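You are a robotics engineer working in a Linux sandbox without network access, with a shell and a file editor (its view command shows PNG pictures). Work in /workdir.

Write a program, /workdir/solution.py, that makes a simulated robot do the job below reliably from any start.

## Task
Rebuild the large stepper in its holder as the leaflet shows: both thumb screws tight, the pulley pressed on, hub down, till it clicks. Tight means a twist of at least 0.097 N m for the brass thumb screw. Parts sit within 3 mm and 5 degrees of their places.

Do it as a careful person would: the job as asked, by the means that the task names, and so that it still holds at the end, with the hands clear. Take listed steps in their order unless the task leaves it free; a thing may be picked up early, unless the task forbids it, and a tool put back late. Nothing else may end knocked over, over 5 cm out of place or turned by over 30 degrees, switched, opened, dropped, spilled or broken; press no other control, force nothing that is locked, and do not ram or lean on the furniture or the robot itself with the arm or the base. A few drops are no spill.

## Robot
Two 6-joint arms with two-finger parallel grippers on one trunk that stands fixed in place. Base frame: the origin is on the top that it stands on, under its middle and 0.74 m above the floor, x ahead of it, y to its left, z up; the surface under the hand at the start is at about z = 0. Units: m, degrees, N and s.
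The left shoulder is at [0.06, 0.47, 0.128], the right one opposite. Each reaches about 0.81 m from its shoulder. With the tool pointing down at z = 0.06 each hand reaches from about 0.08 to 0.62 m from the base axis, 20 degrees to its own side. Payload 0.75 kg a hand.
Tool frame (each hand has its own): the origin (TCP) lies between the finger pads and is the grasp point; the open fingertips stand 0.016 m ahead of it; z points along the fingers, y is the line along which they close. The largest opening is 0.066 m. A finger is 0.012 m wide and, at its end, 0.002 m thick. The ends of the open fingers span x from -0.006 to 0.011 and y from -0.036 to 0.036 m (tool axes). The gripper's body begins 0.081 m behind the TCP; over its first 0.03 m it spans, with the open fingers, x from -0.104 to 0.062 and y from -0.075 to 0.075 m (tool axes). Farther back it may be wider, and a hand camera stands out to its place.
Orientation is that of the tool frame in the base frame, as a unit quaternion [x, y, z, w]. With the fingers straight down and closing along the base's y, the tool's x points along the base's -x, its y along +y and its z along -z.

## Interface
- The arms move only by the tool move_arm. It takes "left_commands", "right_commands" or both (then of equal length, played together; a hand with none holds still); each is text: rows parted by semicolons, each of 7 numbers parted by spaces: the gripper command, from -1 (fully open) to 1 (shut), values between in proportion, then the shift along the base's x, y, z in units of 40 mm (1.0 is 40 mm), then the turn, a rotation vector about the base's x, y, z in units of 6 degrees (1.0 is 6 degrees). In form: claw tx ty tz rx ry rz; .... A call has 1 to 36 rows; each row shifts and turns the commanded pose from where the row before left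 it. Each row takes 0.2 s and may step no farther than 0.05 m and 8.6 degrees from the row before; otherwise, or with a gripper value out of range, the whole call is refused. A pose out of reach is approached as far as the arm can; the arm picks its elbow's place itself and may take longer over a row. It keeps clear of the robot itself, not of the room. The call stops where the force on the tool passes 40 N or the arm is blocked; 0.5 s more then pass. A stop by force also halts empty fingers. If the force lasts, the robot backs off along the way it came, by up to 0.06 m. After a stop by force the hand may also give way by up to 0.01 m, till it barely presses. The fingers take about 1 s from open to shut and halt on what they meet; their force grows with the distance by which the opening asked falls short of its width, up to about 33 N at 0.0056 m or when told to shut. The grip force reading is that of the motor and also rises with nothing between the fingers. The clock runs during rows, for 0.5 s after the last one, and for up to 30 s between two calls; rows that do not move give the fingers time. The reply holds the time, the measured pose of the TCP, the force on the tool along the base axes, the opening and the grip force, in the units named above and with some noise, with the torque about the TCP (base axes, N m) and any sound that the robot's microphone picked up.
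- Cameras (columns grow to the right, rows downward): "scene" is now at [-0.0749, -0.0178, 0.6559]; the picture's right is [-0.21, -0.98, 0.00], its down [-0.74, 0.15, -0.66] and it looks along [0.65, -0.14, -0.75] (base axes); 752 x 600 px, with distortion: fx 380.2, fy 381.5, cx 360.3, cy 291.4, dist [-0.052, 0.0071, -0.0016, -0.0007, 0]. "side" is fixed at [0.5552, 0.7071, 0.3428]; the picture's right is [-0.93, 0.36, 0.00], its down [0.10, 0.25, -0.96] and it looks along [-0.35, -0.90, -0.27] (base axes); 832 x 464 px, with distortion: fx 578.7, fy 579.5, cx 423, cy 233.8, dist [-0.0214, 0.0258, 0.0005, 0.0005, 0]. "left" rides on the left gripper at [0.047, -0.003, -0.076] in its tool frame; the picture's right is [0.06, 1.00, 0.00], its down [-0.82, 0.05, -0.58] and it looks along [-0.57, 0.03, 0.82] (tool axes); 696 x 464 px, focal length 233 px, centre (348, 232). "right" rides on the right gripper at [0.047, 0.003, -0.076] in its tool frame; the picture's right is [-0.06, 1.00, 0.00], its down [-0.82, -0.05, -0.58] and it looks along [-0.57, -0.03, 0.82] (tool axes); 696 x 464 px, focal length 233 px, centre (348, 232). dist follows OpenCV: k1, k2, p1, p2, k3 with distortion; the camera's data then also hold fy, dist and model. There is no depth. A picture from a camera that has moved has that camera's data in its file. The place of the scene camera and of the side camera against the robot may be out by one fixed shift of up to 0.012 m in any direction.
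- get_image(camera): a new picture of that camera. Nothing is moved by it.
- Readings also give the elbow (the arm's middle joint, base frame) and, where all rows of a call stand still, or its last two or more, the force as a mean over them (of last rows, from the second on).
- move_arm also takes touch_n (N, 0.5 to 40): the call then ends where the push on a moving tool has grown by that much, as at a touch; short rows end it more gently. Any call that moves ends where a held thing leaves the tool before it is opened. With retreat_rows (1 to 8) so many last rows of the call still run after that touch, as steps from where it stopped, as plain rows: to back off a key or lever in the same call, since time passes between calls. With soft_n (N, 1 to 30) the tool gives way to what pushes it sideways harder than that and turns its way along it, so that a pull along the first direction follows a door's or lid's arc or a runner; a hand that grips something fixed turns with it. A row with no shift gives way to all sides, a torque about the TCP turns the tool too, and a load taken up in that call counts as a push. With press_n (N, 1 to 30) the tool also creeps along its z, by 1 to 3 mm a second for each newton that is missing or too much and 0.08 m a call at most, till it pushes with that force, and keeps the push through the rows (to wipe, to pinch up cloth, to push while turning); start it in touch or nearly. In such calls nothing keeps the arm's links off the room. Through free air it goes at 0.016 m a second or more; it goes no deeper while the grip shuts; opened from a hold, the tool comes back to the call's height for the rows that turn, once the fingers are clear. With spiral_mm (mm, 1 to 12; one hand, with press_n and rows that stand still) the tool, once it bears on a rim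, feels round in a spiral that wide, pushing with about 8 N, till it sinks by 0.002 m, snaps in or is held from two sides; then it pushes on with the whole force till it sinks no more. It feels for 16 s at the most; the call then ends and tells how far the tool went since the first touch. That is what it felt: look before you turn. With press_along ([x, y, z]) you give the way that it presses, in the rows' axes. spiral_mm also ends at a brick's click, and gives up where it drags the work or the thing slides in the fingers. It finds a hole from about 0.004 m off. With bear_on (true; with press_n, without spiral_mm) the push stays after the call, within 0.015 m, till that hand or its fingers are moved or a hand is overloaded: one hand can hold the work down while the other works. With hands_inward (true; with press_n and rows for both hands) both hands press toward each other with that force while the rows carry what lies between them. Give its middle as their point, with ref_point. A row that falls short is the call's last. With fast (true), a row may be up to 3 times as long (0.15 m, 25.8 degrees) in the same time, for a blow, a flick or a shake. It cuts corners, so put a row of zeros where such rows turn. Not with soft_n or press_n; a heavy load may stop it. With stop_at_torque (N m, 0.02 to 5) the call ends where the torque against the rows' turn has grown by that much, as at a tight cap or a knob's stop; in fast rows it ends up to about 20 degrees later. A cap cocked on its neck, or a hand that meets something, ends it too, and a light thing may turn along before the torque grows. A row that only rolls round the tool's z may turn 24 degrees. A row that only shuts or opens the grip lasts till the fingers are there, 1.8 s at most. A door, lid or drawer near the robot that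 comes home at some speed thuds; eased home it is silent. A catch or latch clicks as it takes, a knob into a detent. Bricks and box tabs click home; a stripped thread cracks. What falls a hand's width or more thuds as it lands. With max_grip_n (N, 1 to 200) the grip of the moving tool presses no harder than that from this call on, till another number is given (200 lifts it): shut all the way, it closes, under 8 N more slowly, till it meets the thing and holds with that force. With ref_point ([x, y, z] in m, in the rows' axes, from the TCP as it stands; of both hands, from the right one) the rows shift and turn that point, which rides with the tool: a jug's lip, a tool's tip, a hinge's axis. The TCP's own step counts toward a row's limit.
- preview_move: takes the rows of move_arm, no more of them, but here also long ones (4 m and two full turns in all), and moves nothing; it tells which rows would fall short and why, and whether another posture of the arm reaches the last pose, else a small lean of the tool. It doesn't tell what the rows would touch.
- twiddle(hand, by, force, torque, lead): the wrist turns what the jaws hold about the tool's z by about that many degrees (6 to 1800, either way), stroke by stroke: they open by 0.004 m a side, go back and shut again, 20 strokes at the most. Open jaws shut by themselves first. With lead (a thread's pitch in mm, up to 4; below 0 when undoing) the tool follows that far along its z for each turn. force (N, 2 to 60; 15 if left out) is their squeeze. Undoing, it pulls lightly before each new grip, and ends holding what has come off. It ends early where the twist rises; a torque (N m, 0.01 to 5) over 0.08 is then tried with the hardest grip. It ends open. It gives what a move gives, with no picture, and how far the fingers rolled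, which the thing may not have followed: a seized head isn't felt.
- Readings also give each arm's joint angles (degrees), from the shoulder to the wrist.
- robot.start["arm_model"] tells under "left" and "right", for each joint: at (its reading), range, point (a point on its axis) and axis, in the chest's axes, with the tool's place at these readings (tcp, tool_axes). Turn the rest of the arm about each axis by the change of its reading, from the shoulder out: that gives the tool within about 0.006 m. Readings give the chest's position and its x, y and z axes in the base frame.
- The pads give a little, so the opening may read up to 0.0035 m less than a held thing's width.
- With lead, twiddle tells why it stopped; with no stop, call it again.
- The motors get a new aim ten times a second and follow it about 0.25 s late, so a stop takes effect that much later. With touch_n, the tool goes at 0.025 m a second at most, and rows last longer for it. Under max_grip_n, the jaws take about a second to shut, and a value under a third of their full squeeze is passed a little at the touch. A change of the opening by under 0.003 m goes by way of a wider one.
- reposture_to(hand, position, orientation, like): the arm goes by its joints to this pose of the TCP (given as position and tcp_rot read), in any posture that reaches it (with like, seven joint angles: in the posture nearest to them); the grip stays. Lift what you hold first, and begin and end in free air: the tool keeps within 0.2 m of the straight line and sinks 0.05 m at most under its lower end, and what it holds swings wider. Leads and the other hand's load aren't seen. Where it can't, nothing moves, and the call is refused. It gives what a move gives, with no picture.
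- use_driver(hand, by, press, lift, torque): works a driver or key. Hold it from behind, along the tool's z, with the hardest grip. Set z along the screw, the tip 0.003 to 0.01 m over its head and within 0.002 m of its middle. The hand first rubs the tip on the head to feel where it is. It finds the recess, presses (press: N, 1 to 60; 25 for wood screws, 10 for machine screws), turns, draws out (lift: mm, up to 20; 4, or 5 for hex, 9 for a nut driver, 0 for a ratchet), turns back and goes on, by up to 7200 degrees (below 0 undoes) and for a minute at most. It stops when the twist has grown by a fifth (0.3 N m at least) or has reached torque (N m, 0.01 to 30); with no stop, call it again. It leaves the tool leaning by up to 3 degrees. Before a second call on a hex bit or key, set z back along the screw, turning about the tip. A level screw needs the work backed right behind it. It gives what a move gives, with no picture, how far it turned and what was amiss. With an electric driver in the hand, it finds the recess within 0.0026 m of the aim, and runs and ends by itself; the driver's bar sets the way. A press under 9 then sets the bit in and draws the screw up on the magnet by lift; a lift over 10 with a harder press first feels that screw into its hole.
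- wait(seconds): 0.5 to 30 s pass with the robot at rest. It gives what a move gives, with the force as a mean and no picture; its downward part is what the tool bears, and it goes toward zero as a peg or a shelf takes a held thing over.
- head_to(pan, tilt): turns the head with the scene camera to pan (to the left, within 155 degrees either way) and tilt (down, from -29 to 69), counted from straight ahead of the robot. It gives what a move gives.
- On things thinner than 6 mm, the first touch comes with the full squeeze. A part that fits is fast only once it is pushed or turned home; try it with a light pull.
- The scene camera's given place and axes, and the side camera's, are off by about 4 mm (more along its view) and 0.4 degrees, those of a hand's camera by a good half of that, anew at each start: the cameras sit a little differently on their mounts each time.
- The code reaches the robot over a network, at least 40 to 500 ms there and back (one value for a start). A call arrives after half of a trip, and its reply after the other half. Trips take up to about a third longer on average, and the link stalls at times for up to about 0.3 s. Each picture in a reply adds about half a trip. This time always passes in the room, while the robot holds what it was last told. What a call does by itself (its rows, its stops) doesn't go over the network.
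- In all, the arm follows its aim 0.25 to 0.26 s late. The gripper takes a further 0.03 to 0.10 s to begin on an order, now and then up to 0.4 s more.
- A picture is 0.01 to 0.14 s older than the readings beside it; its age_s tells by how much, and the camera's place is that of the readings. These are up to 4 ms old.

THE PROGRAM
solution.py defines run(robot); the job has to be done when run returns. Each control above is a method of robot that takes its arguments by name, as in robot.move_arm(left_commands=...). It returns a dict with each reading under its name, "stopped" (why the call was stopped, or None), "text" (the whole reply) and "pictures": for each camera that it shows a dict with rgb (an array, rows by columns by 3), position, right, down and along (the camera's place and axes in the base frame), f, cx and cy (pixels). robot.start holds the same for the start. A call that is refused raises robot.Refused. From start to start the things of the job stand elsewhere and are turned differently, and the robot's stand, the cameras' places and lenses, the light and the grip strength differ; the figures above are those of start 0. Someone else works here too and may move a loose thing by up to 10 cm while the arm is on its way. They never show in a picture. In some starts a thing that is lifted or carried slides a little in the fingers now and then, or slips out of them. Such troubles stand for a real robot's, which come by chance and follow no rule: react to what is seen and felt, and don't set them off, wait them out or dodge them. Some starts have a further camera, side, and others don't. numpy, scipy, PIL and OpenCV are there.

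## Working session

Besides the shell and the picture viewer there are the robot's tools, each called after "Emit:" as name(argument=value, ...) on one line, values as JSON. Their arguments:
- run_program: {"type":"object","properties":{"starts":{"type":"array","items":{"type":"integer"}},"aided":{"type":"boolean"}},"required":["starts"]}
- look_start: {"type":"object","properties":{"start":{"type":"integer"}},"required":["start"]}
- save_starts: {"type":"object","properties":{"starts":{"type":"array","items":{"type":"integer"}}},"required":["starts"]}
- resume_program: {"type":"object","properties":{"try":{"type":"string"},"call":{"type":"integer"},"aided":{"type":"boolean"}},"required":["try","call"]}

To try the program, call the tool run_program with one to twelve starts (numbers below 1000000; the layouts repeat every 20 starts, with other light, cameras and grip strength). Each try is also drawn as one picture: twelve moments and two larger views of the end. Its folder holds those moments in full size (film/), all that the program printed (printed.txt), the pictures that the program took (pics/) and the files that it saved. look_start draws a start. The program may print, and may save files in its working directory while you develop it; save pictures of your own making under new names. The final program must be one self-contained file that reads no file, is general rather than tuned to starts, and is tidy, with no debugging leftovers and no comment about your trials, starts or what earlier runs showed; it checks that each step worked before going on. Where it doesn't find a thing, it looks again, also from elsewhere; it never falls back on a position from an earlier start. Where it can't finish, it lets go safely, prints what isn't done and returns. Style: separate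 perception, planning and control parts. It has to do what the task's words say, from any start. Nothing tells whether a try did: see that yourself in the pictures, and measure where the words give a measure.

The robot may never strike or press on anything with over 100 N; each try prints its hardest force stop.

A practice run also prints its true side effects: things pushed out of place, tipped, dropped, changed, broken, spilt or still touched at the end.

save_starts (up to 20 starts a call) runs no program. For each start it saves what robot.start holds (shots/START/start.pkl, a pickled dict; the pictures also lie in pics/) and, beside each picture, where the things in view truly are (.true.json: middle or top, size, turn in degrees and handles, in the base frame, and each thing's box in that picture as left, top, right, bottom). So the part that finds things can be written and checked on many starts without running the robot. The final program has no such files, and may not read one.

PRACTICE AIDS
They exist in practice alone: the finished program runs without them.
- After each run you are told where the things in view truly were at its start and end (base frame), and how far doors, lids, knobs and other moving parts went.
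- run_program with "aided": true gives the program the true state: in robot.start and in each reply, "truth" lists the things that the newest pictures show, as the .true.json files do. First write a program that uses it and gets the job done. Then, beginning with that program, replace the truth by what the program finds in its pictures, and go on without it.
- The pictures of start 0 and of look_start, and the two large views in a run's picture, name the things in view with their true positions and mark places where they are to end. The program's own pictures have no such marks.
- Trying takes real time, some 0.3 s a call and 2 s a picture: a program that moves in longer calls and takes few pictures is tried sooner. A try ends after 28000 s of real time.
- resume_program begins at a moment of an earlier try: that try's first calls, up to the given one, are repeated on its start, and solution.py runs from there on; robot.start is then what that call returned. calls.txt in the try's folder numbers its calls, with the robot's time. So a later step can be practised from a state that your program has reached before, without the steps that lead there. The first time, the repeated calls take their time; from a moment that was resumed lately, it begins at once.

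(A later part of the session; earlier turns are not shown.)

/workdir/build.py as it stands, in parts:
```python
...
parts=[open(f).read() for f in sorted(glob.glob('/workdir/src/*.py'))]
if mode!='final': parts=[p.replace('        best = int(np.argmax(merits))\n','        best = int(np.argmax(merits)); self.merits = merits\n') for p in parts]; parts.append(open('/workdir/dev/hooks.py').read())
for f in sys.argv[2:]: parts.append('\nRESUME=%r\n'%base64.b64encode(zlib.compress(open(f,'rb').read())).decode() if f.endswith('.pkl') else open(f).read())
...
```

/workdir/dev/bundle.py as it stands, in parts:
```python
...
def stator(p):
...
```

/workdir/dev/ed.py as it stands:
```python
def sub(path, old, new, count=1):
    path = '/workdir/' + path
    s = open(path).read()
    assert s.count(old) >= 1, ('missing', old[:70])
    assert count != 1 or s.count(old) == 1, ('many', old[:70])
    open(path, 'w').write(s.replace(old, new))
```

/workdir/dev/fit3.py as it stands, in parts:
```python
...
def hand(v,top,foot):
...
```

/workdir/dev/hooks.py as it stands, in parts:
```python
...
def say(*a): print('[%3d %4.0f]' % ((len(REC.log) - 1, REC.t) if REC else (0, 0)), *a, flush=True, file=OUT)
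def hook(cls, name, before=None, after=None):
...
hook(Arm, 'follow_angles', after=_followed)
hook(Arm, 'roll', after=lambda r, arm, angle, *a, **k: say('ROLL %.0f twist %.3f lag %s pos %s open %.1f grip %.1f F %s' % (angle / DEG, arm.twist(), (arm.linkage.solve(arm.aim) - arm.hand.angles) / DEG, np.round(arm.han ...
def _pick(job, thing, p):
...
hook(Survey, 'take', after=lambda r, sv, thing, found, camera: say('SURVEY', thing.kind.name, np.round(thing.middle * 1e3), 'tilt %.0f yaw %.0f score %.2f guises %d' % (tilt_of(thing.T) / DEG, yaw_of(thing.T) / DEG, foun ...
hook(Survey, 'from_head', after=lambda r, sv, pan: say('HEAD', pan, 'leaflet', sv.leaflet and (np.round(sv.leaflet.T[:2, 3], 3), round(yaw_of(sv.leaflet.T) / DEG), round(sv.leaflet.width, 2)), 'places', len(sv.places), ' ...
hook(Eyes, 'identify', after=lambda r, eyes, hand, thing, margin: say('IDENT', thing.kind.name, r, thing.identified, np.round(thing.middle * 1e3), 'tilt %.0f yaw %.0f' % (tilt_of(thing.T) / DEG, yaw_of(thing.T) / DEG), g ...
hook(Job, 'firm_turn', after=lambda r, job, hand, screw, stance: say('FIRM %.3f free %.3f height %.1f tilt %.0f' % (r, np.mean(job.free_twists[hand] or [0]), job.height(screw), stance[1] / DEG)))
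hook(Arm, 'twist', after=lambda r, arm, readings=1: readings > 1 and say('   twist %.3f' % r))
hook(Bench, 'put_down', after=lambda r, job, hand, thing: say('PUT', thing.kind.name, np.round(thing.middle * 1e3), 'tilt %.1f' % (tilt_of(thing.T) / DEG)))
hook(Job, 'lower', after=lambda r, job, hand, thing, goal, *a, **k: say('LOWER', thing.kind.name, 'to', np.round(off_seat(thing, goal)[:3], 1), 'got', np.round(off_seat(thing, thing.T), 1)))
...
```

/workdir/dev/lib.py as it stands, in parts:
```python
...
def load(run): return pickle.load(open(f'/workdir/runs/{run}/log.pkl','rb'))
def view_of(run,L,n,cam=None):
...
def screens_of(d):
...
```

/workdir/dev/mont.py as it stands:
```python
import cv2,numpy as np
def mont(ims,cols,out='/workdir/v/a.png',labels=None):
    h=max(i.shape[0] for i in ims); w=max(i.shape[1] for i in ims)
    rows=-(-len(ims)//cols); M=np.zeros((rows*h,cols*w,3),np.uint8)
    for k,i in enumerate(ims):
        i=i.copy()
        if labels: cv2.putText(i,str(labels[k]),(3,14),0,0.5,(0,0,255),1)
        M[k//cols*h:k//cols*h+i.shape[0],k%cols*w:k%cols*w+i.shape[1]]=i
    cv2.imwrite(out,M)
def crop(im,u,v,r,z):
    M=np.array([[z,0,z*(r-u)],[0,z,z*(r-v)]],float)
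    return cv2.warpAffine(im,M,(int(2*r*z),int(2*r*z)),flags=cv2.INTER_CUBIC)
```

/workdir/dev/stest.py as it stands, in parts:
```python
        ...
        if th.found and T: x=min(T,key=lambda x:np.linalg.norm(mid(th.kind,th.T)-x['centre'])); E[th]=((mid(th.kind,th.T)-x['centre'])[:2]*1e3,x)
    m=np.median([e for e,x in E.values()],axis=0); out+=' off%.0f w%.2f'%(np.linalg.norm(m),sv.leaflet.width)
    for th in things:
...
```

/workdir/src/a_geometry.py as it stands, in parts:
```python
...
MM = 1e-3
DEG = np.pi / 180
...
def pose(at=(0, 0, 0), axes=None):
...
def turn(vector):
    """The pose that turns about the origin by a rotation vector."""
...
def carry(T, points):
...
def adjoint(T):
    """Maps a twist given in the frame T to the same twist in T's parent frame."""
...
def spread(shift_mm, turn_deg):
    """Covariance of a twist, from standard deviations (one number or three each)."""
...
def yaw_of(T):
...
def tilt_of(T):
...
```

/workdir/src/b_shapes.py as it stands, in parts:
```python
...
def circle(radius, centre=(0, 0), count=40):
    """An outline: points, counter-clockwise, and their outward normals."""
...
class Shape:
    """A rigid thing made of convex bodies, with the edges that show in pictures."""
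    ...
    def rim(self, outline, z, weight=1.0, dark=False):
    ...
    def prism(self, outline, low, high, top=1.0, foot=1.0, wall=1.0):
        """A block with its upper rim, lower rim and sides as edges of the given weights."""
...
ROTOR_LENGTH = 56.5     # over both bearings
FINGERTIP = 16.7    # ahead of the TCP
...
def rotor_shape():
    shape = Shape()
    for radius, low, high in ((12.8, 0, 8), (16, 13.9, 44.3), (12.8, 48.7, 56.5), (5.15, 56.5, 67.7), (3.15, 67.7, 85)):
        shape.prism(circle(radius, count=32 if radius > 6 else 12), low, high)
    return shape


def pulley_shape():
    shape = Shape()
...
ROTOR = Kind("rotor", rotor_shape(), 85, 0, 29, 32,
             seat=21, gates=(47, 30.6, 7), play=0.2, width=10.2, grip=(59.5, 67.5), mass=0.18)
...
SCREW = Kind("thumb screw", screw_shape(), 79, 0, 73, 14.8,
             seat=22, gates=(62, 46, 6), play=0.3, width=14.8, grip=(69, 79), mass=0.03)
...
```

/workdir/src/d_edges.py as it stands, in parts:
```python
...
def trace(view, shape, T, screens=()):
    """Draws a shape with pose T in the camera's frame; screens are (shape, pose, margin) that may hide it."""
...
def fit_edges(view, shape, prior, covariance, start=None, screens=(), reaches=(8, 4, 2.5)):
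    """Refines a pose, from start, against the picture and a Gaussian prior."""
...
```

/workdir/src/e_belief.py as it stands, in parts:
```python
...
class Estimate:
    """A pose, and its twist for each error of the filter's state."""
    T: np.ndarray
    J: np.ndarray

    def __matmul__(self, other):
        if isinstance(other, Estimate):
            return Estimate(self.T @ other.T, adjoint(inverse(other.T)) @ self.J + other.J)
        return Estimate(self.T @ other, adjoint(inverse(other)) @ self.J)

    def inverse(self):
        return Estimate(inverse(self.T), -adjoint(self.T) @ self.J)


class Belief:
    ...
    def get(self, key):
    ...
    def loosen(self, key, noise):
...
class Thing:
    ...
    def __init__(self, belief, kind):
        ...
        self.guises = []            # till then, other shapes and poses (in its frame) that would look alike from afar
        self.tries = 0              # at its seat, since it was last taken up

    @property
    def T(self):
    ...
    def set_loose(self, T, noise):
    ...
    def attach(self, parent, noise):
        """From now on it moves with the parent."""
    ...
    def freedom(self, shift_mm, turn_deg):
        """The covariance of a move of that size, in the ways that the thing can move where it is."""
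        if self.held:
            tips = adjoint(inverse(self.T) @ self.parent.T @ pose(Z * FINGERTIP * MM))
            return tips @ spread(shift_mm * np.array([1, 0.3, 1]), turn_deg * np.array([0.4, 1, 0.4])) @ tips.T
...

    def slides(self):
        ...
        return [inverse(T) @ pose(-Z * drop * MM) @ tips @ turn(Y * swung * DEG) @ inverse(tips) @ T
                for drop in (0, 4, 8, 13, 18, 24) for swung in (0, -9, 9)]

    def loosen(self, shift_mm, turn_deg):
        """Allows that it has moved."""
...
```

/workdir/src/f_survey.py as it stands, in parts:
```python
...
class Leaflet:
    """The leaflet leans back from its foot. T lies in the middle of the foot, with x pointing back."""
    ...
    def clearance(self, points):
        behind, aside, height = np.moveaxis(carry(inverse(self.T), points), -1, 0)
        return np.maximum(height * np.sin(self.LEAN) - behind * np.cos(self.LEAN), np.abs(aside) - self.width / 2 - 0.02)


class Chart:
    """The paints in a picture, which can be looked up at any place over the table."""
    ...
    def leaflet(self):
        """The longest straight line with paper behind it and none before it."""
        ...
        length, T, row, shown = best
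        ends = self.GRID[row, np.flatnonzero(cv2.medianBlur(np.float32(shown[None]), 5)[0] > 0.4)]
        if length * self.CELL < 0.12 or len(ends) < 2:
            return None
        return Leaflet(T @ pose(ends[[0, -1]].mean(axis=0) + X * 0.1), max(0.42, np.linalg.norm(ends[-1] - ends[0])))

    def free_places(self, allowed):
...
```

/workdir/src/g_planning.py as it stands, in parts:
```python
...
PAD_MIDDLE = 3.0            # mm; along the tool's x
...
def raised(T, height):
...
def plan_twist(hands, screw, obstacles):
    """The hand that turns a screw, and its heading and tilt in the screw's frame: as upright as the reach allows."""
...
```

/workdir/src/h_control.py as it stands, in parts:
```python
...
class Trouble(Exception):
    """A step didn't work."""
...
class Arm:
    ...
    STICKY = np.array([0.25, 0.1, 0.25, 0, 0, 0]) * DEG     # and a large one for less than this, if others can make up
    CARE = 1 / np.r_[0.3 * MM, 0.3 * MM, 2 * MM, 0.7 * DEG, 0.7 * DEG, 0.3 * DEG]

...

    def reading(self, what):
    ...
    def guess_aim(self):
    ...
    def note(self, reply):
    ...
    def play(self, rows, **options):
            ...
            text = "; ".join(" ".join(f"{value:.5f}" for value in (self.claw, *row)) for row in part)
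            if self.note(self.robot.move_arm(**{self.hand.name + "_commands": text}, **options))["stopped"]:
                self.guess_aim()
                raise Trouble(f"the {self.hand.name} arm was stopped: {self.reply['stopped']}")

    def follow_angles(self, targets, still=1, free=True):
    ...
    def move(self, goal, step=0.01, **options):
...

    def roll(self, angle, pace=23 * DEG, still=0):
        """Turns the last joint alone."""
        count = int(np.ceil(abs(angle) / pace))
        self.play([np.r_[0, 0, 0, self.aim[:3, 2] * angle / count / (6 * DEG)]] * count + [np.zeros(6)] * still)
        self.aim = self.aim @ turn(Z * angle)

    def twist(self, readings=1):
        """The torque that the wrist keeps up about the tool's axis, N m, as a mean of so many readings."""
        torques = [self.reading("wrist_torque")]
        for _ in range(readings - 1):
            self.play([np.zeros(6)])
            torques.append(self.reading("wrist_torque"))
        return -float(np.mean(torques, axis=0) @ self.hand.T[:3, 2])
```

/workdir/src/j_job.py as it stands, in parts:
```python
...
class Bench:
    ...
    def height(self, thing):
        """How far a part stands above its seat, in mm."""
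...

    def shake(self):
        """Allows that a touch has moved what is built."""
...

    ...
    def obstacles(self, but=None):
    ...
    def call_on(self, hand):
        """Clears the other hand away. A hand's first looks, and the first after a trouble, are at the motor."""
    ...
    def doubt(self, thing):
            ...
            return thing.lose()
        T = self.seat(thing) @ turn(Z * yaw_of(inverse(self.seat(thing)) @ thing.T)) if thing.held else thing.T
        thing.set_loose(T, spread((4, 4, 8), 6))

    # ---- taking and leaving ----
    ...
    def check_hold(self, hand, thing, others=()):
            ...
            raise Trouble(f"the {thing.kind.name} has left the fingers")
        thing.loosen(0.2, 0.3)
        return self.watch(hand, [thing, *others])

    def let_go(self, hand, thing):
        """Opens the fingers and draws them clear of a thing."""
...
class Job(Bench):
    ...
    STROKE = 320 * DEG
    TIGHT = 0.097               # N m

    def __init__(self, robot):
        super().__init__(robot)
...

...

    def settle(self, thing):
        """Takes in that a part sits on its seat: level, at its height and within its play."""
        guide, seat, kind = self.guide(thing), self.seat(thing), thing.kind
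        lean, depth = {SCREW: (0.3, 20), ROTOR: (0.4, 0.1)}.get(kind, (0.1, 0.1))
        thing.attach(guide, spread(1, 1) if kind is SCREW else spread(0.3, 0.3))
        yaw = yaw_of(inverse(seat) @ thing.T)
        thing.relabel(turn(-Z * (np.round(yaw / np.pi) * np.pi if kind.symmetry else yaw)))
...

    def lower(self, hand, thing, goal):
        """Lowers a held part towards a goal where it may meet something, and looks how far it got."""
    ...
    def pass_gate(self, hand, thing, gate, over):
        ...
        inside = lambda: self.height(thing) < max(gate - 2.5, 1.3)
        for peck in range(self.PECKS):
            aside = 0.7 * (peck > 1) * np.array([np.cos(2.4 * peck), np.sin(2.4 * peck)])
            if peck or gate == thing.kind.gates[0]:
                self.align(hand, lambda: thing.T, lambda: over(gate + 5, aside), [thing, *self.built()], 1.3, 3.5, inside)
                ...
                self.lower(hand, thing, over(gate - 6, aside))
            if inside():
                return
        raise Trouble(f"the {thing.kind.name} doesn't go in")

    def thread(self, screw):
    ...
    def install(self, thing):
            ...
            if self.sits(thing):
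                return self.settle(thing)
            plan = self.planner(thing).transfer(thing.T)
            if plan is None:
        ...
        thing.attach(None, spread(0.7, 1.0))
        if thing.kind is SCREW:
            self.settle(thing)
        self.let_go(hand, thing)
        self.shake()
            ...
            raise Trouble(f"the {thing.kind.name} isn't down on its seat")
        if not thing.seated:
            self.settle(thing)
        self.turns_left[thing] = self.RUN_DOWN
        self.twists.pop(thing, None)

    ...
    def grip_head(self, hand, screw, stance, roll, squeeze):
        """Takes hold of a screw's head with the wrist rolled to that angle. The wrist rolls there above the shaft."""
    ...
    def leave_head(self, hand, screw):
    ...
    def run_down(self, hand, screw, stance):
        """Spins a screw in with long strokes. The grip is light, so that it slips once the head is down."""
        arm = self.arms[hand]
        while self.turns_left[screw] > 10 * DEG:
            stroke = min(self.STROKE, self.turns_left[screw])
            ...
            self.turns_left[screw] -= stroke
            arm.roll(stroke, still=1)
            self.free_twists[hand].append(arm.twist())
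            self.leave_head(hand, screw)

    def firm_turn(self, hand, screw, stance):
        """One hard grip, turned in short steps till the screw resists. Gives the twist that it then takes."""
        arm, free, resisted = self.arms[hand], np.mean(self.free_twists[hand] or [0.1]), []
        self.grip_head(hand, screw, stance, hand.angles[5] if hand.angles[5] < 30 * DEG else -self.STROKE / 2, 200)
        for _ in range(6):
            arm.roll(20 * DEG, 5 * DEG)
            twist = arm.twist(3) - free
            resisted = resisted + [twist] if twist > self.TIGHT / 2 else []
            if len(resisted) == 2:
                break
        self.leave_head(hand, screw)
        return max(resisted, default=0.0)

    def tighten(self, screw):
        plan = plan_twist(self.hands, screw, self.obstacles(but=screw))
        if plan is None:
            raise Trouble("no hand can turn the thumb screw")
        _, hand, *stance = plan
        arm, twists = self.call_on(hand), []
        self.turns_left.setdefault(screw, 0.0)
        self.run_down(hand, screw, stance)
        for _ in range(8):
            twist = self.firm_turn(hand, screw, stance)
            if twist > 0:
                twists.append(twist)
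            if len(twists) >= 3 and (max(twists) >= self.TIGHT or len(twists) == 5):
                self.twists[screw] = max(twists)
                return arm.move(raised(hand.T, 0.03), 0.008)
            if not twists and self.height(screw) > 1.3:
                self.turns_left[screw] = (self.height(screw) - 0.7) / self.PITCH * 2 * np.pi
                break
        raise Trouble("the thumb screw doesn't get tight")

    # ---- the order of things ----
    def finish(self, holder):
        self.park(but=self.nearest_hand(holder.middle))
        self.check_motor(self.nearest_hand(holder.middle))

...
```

```bash
cd /workdir && grep -h "TEXT" runs/01[678]_start*/trace.txt | sed 's/^\[[ 0-9]*\] //; s/[0-9.]\+/N/g' | sort | uniq -c | sort -rn | cut -c1-330 | head -20; python - <<'E'
import pickle,glob,re,collections
c=collections.Counter()
for f in glob.glob('/workdir/runs/01[78]_*/log.pkl'):
    import sys; sys.path.insert(0,'/workdir/dev')
    L,D=pickle.load(open(f,'rb'))
    for e in L:
        for l in e.get('text','').split('\n'):
            if 'joints allow' in l or 'reach' in l: c[re.sub(r'[\d.]+','N',l)[:300]]+=1
for k,v in c.most_common(8): print(v,k)
E
```

```text
      9 TEXT ['right hand out of reach, approached as far as the arm can: row N (row N: joint N at its end (N is at the shoulder); short by N m and N degrees)']
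      1 TEXT ['heard: thud']
      1 TEXT ['heard: snap']
2195 left joints allow a turn about the tool's z of: [N, -N]
1504 right joints allow a turn about the tool's z of: [N, -N]
10 right joints allow a turn about the tool's z of: [N, N]
9 right hand out of reach, approached as far as the arm can: row N (row N: joint N at its end (N is at the shoulder); short by N m and N degrees)
```

```bash
cd /workdir && cat > dev/e1.py <<'E'
from ed import sub
# leaflet width
sub('src/f_survey.py','''    T: np.ndarray
    width: float
    LEAN = 36 * DEG
''','''    T: np.ndarray
    WIDTH, LEAN = 0.43, 36 * DEG
''')
sub('src/f_survey.py','np.abs(aside) - self.width / 2 - 0.02)','np.abs(aside) - self.WIDTH / 2 - 0.02)')
sub('src/f_survey.py','''        ends = self.GRID[row, np.flatnonzero(cv2.medianBlur(np.float32(shown[None]), 5)[0] > 0.4)]
        if length * self.CELL < 0.12 or len(ends) < 2:
            return None
        return Leaflet(T @ pose(ends[[0, -1]].mean(axis=0) + X * 0.1), max(0.42, np.linalg.norm(ends[-1] - ends[0])))
''','''        covered = np.convolve(shown > 0.4, np.ones(int(Leaflet.WIDTH / self.CELL)), "same")
        middle = self.GRID[row, covered > covered.max() - 1.5].mean(axis=0)
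        return Leaflet(T @ pose(middle + X * 0.1)) if length * self.CELL > 0.12 else None
''')
sub('dev/hooks.py',', round(sv.leaflet.width, 2))',')')
sub('dev/stest.py',"' off%.0f w%.2f'%(np.linalg.norm(m),sv.leaflet.width)","' off%.0f'%np.linalg.norm(m)")
# rotor
sub('src/b_shapes.py','''        shape.prism(circle(radius, count=32 if radius > 6 else 12), low, high)
    return shape
''','''        shape.prism(circle(radius, count=32 if radius > 6 else 12), low, high)
    for radius in 11, 6.8:
        shape.rim(circle(radius, count=24), ROTOR_LENGTH)
    return shape
''')
sub('src/e_belief.py','''        self.tries = 0              # at its seat, since it was last taken up
''','''        self.tries = 0              # at its seat, since it was last taken up
        self.guided = False         # though it is held, it is deep in a bore
''')
sub('src/e_belief.py','''        if self.held:
            tips = adjoint(''','''        if self.held and self.guided:
            return spread((min(shift_mm, 0.5), min(shift_mm, 0.5), shift_mm), min(turn_deg, 1))
        if self.held:
            tips = adjoint(''')
sub('src/e_belief.py','for swung in (0, -9, 9)]','for swung in ((0,) if self.guided else (0, -9, 9))]')
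sub('src/j_job.py','''    def shake(self):''','''    def in_bore(self, thing):
        """Whether the stator is round a rotor's body or a screw's shank."""
        return (thing.kind in (ROTOR, SCREW) and self.stator.seated and self.height(thing) < thing.kind.gates[1] - 5
                and np.linalg.norm((thing.T - self.seat(thing))[:2, 3]) < 5 * MM)

    def shake(self):''')
sub('src/j_job.py','''        T = self.seat(thing) @ turn(Z * yaw_of(inverse(self.seat(thing)) @ thing.T)) if thing.held else thing.T
        thing.set_loose(T, spread((4, 4, 8), 6))
''','''        in_bore, seat = self.in_bore(thing), self.seat(thing)
        T = seat @ turn(Z * yaw_of(inverse(seat) @ thing.T)) if thing.held or in_bore else thing.T
        thing.set_loose(T, spread((1, 1, 5), 1) if in_bore else spread((4, 4, 8), 6))
''')
sub('src/j_job.py','''        thing.loosen(0.2, 0.3)
        return self.watch''','''        thing.guided = self.in_bore(thing)
        thing.loosen(0.2, 0.3)
        return self.watch''')
sub('src/j_job.py','''    def settle(self, thing):
        """Takes in that a part sits on its seat: level, at its height and within its play."""
        guide, seat, kind = self.guide(thing), self.seat(thing), thing.kind
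        lean, depth = {SCREW: (0.3, 20), ROTOR: (0.4, 0.1)}.get(kind, (0.1, 0.1))
        thing.attach(guide, spread(1, 1) if kind is SCREW else spread(0.3, 0.3))
''','''    def settle(self, thing, down=True):
        """Takes in that a part is in its place: level, within its play and, if it is down, at its height."""
        guide, seat, kind = self.guide(thing), self.seat(thing), thing.kind
        lean, depth = 0.3 if kind in (ROTOR, SCREW) else 0.1, 0.1 if down and kind is not SCREW else 20
        thing.attach(guide, spread(0.3, 0.3) if down else spread((1, 1, 1.5), 1))
''')
sub('src/j_job.py','''        if thing.kind is SCREW:
            self.settle(thing)
        self.let_go(hand, thing)''','''        if thing.kind in (ROTOR, SCREW):
            self.settle(thing, down=False)
        self.let_go(hand, thing)''')
sub('src/j_job.py','''        if not thing.seated:
            self.settle(thing)
        self.turns_left''','''        self.settle(thing)
        self.turns_left''')
# pecking
sub('src/j_job.py','''        for peck in range(self.PECKS):
            aside = 0.7 * (peck > 1) * np.array([np.cos(2.4 * peck), np.sin(2.4 * peck)])
''','''        lead = np.zeros(2)
        for peck in range(self.PECKS):
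            search = 0.2 * peck * (peck > 1) * np.array([np.cos(2.4 * peck), np.sin(2.4 * peck)])
            aside = lead + search
''')
sub('src/j_job.py','''            if inside():
                return
        raise Trouble(f"the {thing.kind.name} doesn't go in")
''','''            if not inside() and self.height(thing) < gate - 1.5 and tilt_of(inverse(self.seat(thing)) @ thing.T) < 1.5 * DEG:
                self.lower(hand, thing, over(gate - 9, aside))
            if inside():
                return
            off = inverse(self.seat(thing)) @ thing.T
            towards_free_side = np.clip(off[:2, 2] / (5 * DEG), -0.6, 0.6)
            lead = np.clip(lead + 0.35 * (search - off[:2, 3] / MM) + towards_free_side, -2, 2)
        raise Trouble(f"the {thing.kind.name} doesn't go in")
''')
# arm
sub('src/h_control.py','''            if self.note(self.robot.move_arm(**{self.hand.name + "_commands": text}, **options))["stopped"]:
                self.guess_aim()
                raise Trouble(f"the {self.hand.name} arm was stopped: {self.reply['stopped']}")
''','''            reply = self.note(self.robot.move_arm(**{self.hand.name + "_commands": text}, **options))
            if reply["stopped"] or "out of reach" in reply["text"]:
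                self.guess_aim()
            if reply["stopped"]:
                raise Trouble(f"the {self.hand.name} arm was stopped: {reply['stopped']}")
''')
sub('src/h_control.py','''    def roll(self, angle, pace=23 * DEG, still=0):
        """Turns the last joint alone."""
        count = int(np.ceil(abs(angle) / pace))
        self.play([np.r_[0, 0, 0, self.aim[:3, 2] * angle / count / (6 * DEG)]] * count + [np.zeros(6)] * still)
        self.aim = self.aim @ turn(Z * angle)

    def twist(self, readings=1):
        """The torque that the wrist keeps up about the tool's axis, N m, as a mean of so many readings."""
        torques = [self.reading("wrist_torque")]
        for _ in range(readings - 1):
            self.play([np.zeros(6)])
            torques.append(self.reading("wrist_torque"))
        return -float(np.mean(torques, axis=0) @ self.hand.T[:3, 2])
''','''    def roll(self, angle, pace=23 * DEG):
        """Turns the last joint alone."""
        count = int(np.ceil(abs(angle) / pace))
        self.aim = self.aim @ turn(Z * angle)
        self.play([np.r_[0, 0, 0, self.aim[:3, 2] * angle / count / (6 * DEG)]] * count)

    def feel(self):
        """One short, slow roll. Gives the torque that it took (N m), the joint's own friction included."""
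        self.roll(self.FEEL, self.FEEL / 4)
        return -float(self.reading("wrist_torque") @ self.hand.T[:3, 2])
''')
sub('src/h_control.py','''    CARE = 1 /''','''    FEEL = 20 * DEG
    CARE = 1 /''')
# tightening
sub('src/j_job.py','''        while self.turns_left[screw] > 10 * DEG:''','''        while self.turns_left[screw] > 2 * arm.FEEL:''')
sub('src/j_job.py','''            arm.roll(stroke, still=1)
            self.free_twists[hand].append(arm.twist())
''','''            arm.roll(stroke - arm.FEEL)
            self.free_twists[hand].append(arm.feel())
''')
s=open('/workdir/src/j_job.py').read()
a=s.index('    def firm_turn('); b=s.index('    # ---- the order of things')
s=s[:a]+'''    def firm_turn(self, hand, screw, stance):
        """One hard grip, turned till the screw resists or the fingers wander on its head. Gives the last twists felt."""
        arm, free, twists = self.arms[hand], np.mean(self.free_twists[hand] or [0.1]), []
        self.grip_head(hand, screw, stance, hand.angles[5] if hand.angles[5] < 20 * DEG else -self.STROKE / 2, 200)
        pad = np.array([PAD_MIDDLE, 0, FINGERTIP]) * MM
        gripped = carry(hand.T, pad)
        for _ in range(7):
            twists.append(arm.feel() - free)
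            resists = len(twists) > 2 and np.mean(twists[-3:]) > self.RESISTING
            if resists or np.linalg.norm(carry(hand.T, pad) - gripped) > 3 * MM:
                break
        self.leave_head(hand, screw)
        return twists[-2:]

    def tighten(self, screw):
        """Runs a screw down, then wrenches it with hard grips, each of which draws it a little tighter."""
        plan = plan_twist(self.hands, screw, self.obstacles(but=screw))
        if plan is None:
            raise Trouble("no hand can turn the thumb screw")
        _, hand, *stance = plan
        arm, grips_felt = self.call_on(hand), []
        self.turns_left.setdefault(screw, 0.0)
        self.run_down(hand, screw, stance)
        for _ in range(12):
            twists = self.firm_turn(hand, screw, stance)
            if grips_felt or np.mean(twists) > self.RESISTING:
                grips_felt.append(twists)
            elif self.height(screw) > 1.3:
                self.turns_left[screw] = (self.height(screw) - 0.7) / self.PITCH * 2 * np.pi
                break
            twist = np.concatenate(grips_felt[-4:]).mean() if len(grips_felt) >= 4 else 0.0
            if twist >= (self.TIGHT if len(grips_felt) < 8 else self.RESISTING):
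                self.twists[screw] = twist
                return arm.move(raised(hand.T, 0.03), 0.008)
        raise Trouble("the thumb screw doesn't get tight")

'''+s[b:]
open('/workdir/src/j_job.py','w').write(s)
sub('src/j_job.py','''    TIGHT = 0.097               # N m
''','''    TIGHT = 0.097               # N m
    RESISTING = 0.06            # a mean twist that no free screw shows
''')
sub('dev/hooks.py',"say('ROLL %.0f twist %.3f lag %s pos %s open %.1f grip %.1f F %s' % (angle / DEG, arm.twist(),","say('ROLL %.0f twist %.3f lag %s pos %s open %.1f grip %.1f F %s' % (angle / DEG, -float(arm.reading('wrist_torque') @ arm.hand.T[:3, 2]),")
sub('dev/hooks.py',"say('FIRM %.3f free %.3f height %.1f tilt %.0f' % (r,","say('FIRM %s free %.3f height %.1f tilt %.0f' % (np.round(r, 3).tolist(),")
sub('dev/hooks.py',"hook(Arm, 'twist', after=lambda r, arm, readings=1: readings > 1 and say('   twist %.3f' % r))\n","")
E
cd dev && python e1.py && cd .. && python build.py dev && cat > dev/leaftest.py <<'E'
from lib import *
import os
for run in sorted(glob.glob('/workdir/runs/01[567]_*')):
    run=run.split('/')[-1]; L,D=load(run); n=[i for i,e in enumerate(L) if i and 'scene' in e['pictures'] and e['call']=='get_image'][0]
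    v=view_of(run,L,n,'scene'); lf=Chart(v,v.place).leaflet()
    old=[l for l in open(f'/workdir/runs/{run}/trace.txt') if 'HEAD' in l][:1] if os.path.exists(f'/workdir/runs/{run}/trace.txt') else []
    print(run,np.round(lf.T[:2,3],3),round(yaw_of(lf.T)/DEG),old[0][26:80] if old else [t['centre'] for t in L[n].get('truth',[]) if 'leaf' in t['name']])
E
cd dev && python leaftest.py
```

```text
built dev 2346 lines
015_start200 [0.54 0.04] 0 [[0.63, 0.05, 0.133]]
015_start202 [ 0.5  -0.02] -5 [[0.591, -0.03, 0.133]]
015_start203 [0.52 0.05] 0 [[0.63, 0.05, 0.133]]
015_start204 [0.54 0.02] 0 [[0.625, 0.025, 0.133]]
015_start207 [0.54 0.04] -2 [[0.623, 0.033, 0.133]]
015_start210 [0.54 0.04] 1 [[0.627, 0.048, 0.133]]
015_start211 [0.48 0.02] 2 [[0.568, 0.028, 0.133]]
015_start215 [0.48 0.06] 0 [[0.58, 0.05, 0.133]]
015_start218 [0.51 0.  ] 1 [[0.59, -0.001, 0.133]]
015_start219 [0.5  0.08] 0 [[0.605, 0.073, 0.133]]
016_start300 [0.54 0.05] 0 (array([0.54, 0.05]), 0, np.float64(0.43)) places 149 
016_start303 [0.53 0.06] 1 (array([0.53, 0.06]), 1, np.float64(0.43)) places 157 
016_start307 [0.54 0.03] 0 (array([0.54, 0.03]), 0, np.float64(0.43)) places 144 
016_start311 [0.49 0.04] 2 (array([0.49, 0.04]), 2, np.float64(0.44)) places 129 
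016_start314 [0.47 0.05] 1 (array([0.47, 0.05]), 1, np.float64(0.43)) places 125 
016_start317 [0.56 0.04] 0 (array([0.56, 0.04]), 0, np.float64(0.43)) places 145 
017_start301 [0.54 0.06] 0 (array([0.54, 0.06]), 0, np.float64(0.43)) places 153 
017_start302 [ 0.51 -0.01] -5 (array([ 0.51, -0.01]), -5, np.float64(0.43)) places 1
017_start304 [0.53 0.03] 1 (array([0.53, 0.03]), 1, np.float64(0.44)) places 139 
017_start305 [ 0.54 -0.01] 0 (array([ 0.54, -0.01]), 0, np.float64(0.43)) places 12
017_start306 [ 0.53 -0.11] 1 (array([ 0.53, -0.11]), 1, np.float64(0.43)) places 12
017_start308 [0.54 0.1 ] -4 (array([0.54, 0.01]), -4, np.float64(0.62)) places 131
017_start309 [0.5  0.08] -2 (array([ 0.49, -0.03]), -2, np.float64(0.64)) places 1
017_start310 [0.54 0.06] 1 (array([0.54, 0.06]), 1, np.float64(0.43)) places 139 
017_start312 [0.54 0.05] 0 (array([0.54, 0.05]), 0, np.float64(0.43)) places 150 
017_start313 [0.55 0.05] 0 (array([0.55, 0.05]), 0, np.float64(0.44)) places 136 
017_start314 [0.47 0.05] 1 (array([0.47, 0.05]), 1, np.float64(0.43)) places 126 
017_start319 [0.54 0.09] 0 (array([0.54, 0.09]), 0, np.float64(0.44)) places 142 
```

```bash
cd /workdir/dev && cat > rottest.py <<'E'
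from lib import *
old=Shape()
for radius, low, high in ((12.8, 0, 8), (16, 13.9, 44.3), (12.8, 48.7, 56.5), (5.15, 56.5, 67.7), (3.15, 67.7, 85)): old.prism(circle(radius, count=32 if radius > 6 else 12), low, high)
for run in sorted(glob.glob('/workdir/runs/017_*')):
    run=run.split('/')[-1]; L,D=load(run); out=[]
    for d in [d for d in D if d['kind']=='rotor' and d['sup']>0][:40:2]:
        v=view_of(run,L,d['n'])
        f=[fit_edges(v,s,d['T'],spread(1,1),screens=screens_of(d),reaches=(4,2.5)) for s in (old,ROTOR.shape)]
        if f[0].visible>45: out.append([f[0].support,f[1].support,np.linalg.norm((f[0].T-f[1].T)[:3,3])*1e3])
    a=np.array(out); print(run,len(a),'mean',a.mean(0),'min',a.min(0)[:2],'maxd %.1f'%a[:,2].max())
E
python rottest.py; python stest.py 200 202 210 211 219 0 10 19 | cut -c1-200
```

```text
017_start301 9 mean [0.72 0.71 0.22] min [0.65 0.64] maxd 0.5
017_start302 11 mean [0.76 0.72 0.19] min [0.7  0.62] maxd 0.6
017_start304 7 mean [0.73 0.71 0.23] min [0.67 0.65] maxd 0.5
017_start305 20 mean [0.64 0.6  0.35] min [0.54 0.51] maxd 1.0
017_start306 7 mean [0.75 0.72 0.13] min [0.69 0.66] maxd 0.5
017_start308 8 mean [0.75 0.73 0.12] min [0.73 0.66] maxd 0.3
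017_start309 7 mean [0.73 0.74 0.1 ] min [0.71 0.7 ] maxd 0.2
017_start310 10 mean [0.7  0.69 0.14] min [0.66 0.66] maxd 0.4
017_start312 11 mean [0.72 0.72 0.14] min [0.69 0.69] maxd 0.3
017_start313 10 mean [0.67 0.67 0.31] min [0.58 0.61] maxd 0.6
017_start314 9 mean [0.73 0.73 0.16] min [0.7  0.67] maxd 0.4
017_start319 12 mean [0.67 0.64 0.32] min [0.55 0.52] maxd 0.8
200 off13 | ho 0.85/0.35 | re 0.85/0.59 | st 0.93/0.07 G[(30, -1), (27, -89), (14, 2)] | ro 0.61/0.35 | fr 0.89/0.32 | th 0.82/0.00 | th 0.74/0.00 | pu 0.86/0.00 4s
202 off6 | ho 0.89/0.18 | re 0.72/0.56 | st 0.86/0.15 G[] | ro 0.63/0.33 | fr 0.88/0.29 | th 0.82/0.00 | th 0.82/0.00 | pu 0.88/0.00 5s
210 off7 | ho 0.78/0.22 | re 0.83/0.52 | st 0.88/0.11 G[(25, 0), (7, -88)] | ro 0.63/0.38 | fr 0.85/0.31 | th 0.83/0.00 | th 0.78/0.00 | pu 0.79/0.00 4s
211 off5 | ho 0.83/0.19 | re 0.90/0.65 | st 0.76/0.24 G[(31, 18), (20, -75)] | ro 0.61/0.39 e2 y15!! | fr 0.92/0.34 | th 0.84/0.00 | th 0.76/0.00 | pu 0.80/0.00 3s
219 off7 | ho 0.85/0.26 | re 0.71/0.58 | st 0.89/0.10 G[(36, -1), (40, -89), (18, 1)] | ro 0.60/0.34 | fr 0.92/0.32 | th 0.81/0.00 | th 0.77/0.00 | pu 0.89/0.00 5s
  0 off12 | ho 0.80/0.39 | re 0.87/0.46 | st 0.90/0.10 G[(243, 0), (240, -87), (260, 0)] | ro 0.46/0.42 e278 y6!! | fr 0.90/0.31 | th 0.85/0.00 | th 0.80/0.00 | pu 0.90/0.00 5s
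 10 off10 | ho 0.88/0.22 | re 0.91/0.61 | st 0.89/0.10 G[(25, 0), (7, -89)] | ro 0.68/0.48 | fr 0.91/0.30 | th 0.85/0.00 | th 0.82/0.00 | pu 0.78/0.17 4s
 19 off6 | ho 0.87/0.30 | re 0.77/0.60 | st 0.89/0.24 G[(30, 0), (30, -88)] | ro 0.68/0.42 | fr 0.92/0.45 | th 0.84/0.00 | th 0.78/0.00 | pu 0.84/0.00 3s
```

```bash
cd /workdir/dev && python zoom.py 017_start305 rotor 91 103 107 120 && ls -la ../v/a.png
```

```text
-rw-r--r-- 1 agent agent 1947971 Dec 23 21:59 ../v/a.png
```

View /workdir/v/a.png

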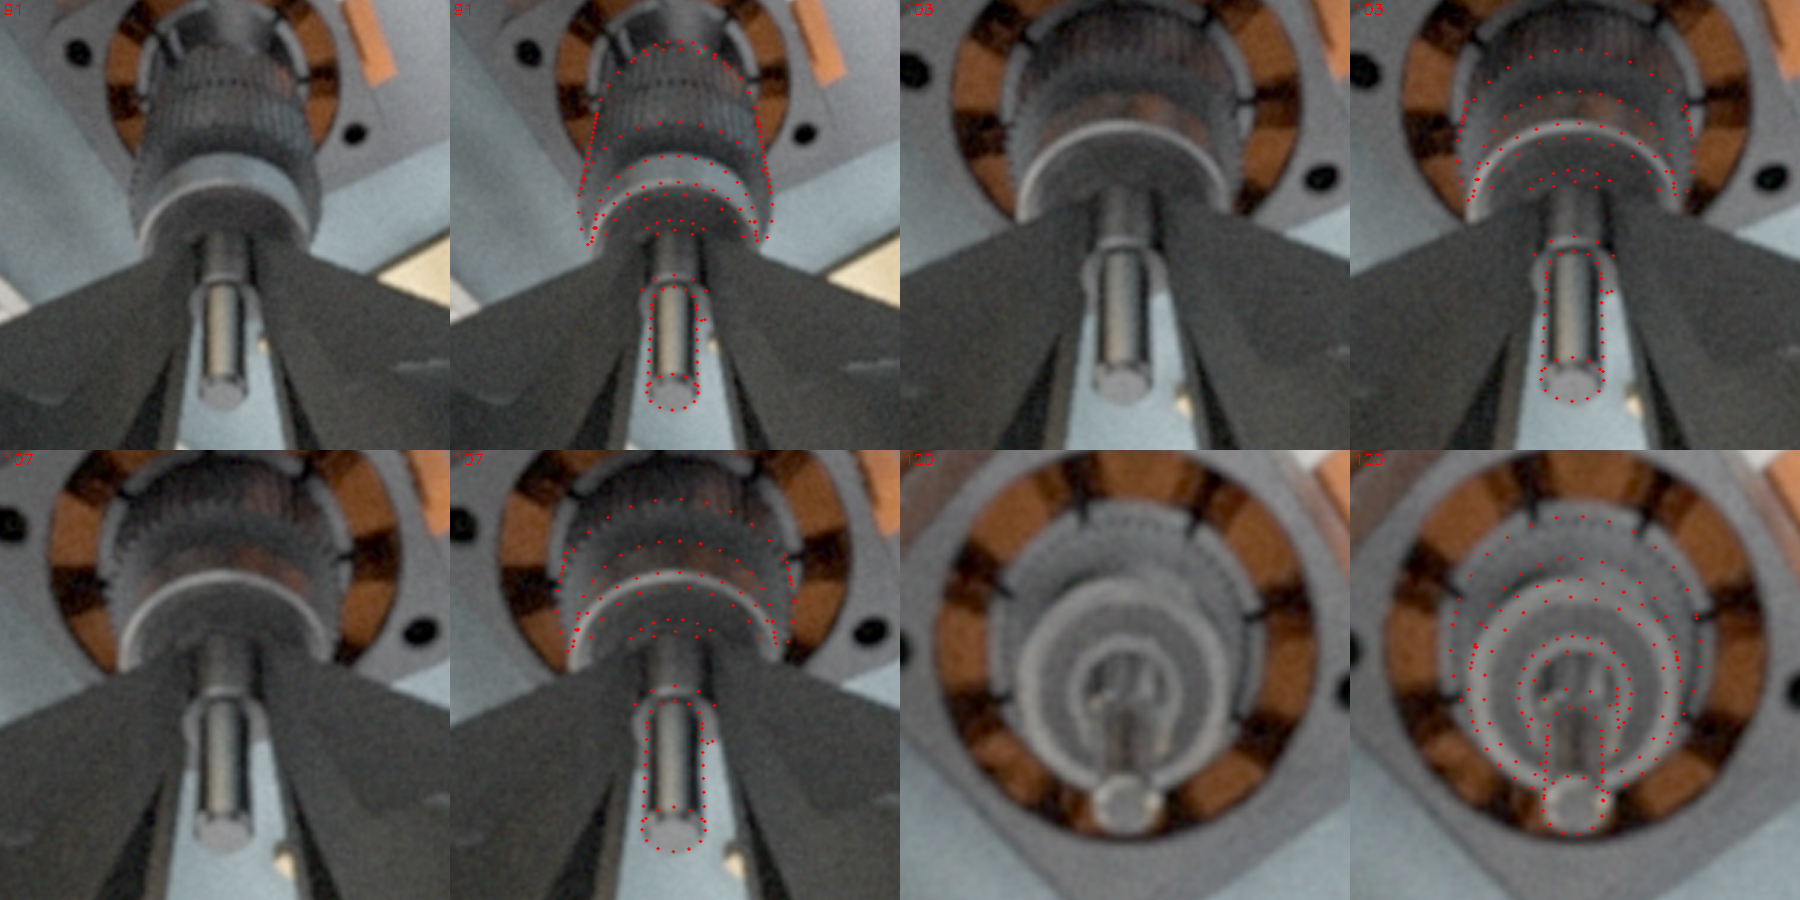

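```bash
cd /workdir/dev && cat curves.py
```

```text
from lib import *
name=sys.argv[1]; kind=[k for k in KINDS.values() if name in k.name][0]
sh=rotor_shape() if kind is ROTOR else kind.shape
extra=eval(sys.argv[2]) if len(sys.argv)>2 else []
for r,z in extra: sh.rim(circle(r,count=24),z,1.0)
acc={}
for run in sorted(glob.glob('/workdir/runs/017_*'))+sorted(glob.glob('/workdir/runs/016_*')):
    run=run.split('/')[-1]; L,D=load(run); ds=[d for d in D if d['kind']==kind.name and d['sup']>.66]
    for d in ds[:22:2]:
        if np.linalg.norm(to_twist(inverse(d['prior'])@d['T'])/U6)>2: continue
        v=view_of(run,L,d['n']); t=trace(v,sh,d['T'],screens_of(d))
        if len(t.pixels)<10: continue
        f,s=edge_candidates(v,t,2.5); q=np.sqrt(s)*np.exp(-.5*(f/.7)**2); k=np.argmax(s,1); best=f[np.arange(len(k)),k]; sb=s[np.arange(len(k)),k]
        rad=t.edges.points*[1,1,0]; rad/=np.linalg.norm(rad,axis=1,keepdims=True)+1e-9
        g=np.einsum('ni,nij,nj->n',t.normals,t.motion[:,:,:3],rad)*MM
        for c in np.unique(t.edges.curve):
            m=(t.edges.curve==c); p=t.edges.points[m]; key=(round(np.linalg.norm(p[0,:2])/MM),round(p[0,2]/MM,1) if c<len(sh.curves) else 'wall%d'%((c-len(sh.curves))//2))
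            acc.setdefault(key,[]).append([t.weights[m].sum(),t.weights[m]@q.max(1)[m],(sb*best*g)[m].sum(),(sb*g*g)[m].sum()])
for k,a in sorted(acc.items(),key=str):
    a=np.array(a); print(k,'n',len(a),'w %.1f sup %.2f dr %.2f'%(a[:,0].mean(),a[:,1].sum()/a[:,0].sum(),a[:,2].sum()/(a[:,3].sum()+1e-9)))
```

```bash
cd /workdir/dev && python curves.py rotor
```

```text
(11, np.float64(56.5)) n 116 w 13.3 sup 0.65 dr 0.11
(13, 'wall0') n 10 w 2.1 sup 0.61 dr 0.24
(13, 'wall2') n 222 w 0.7 sup 0.60 dr 0.04
(13, np.float64(0.0)) n 52 w 8.3 sup 0.75 dr -0.11
(13, np.float64(48.7)) n 118 w 13.1 sup 0.79 dr 0.05
(13, np.float64(56.5)) n 118 w 14.7 sup 0.69 dr 0.02
(13, np.float64(8.0)) n 23 w 4.2 sup 0.72 dr 0.04
(16, 'wall1') n 170 w 5.5 sup 0.81 dr 0.07
(16, np.float64(13.9)) n 68 w 9.8 sup 0.70 dr 0.10
(16, np.float64(44.3)) n 88 w 16.0 sup 0.65 dr -0.04
(3, 'wall4') n 269 w 5.0 sup 0.87 dr -0.05
(3, np.float64(67.7)) n 123 w 4.6 sup 0.72 dr -0.02
(3, np.float64(85.0)) n 134 w 9.3 sup 0.68 dr -0.01
(5, 'wall3') n 73 w 1.0 sup 0.64 dr -0.07
(5, np.float64(56.5)) n 106 w 3.4 sup 0.68 dr 0.08
(5, np.float64(67.7)) n 128 w 6.4 sup 0.63 dr -0.18
(7, np.float64(56.5)) n 108 w 9.2 sup 0.65 dr -0.07
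```

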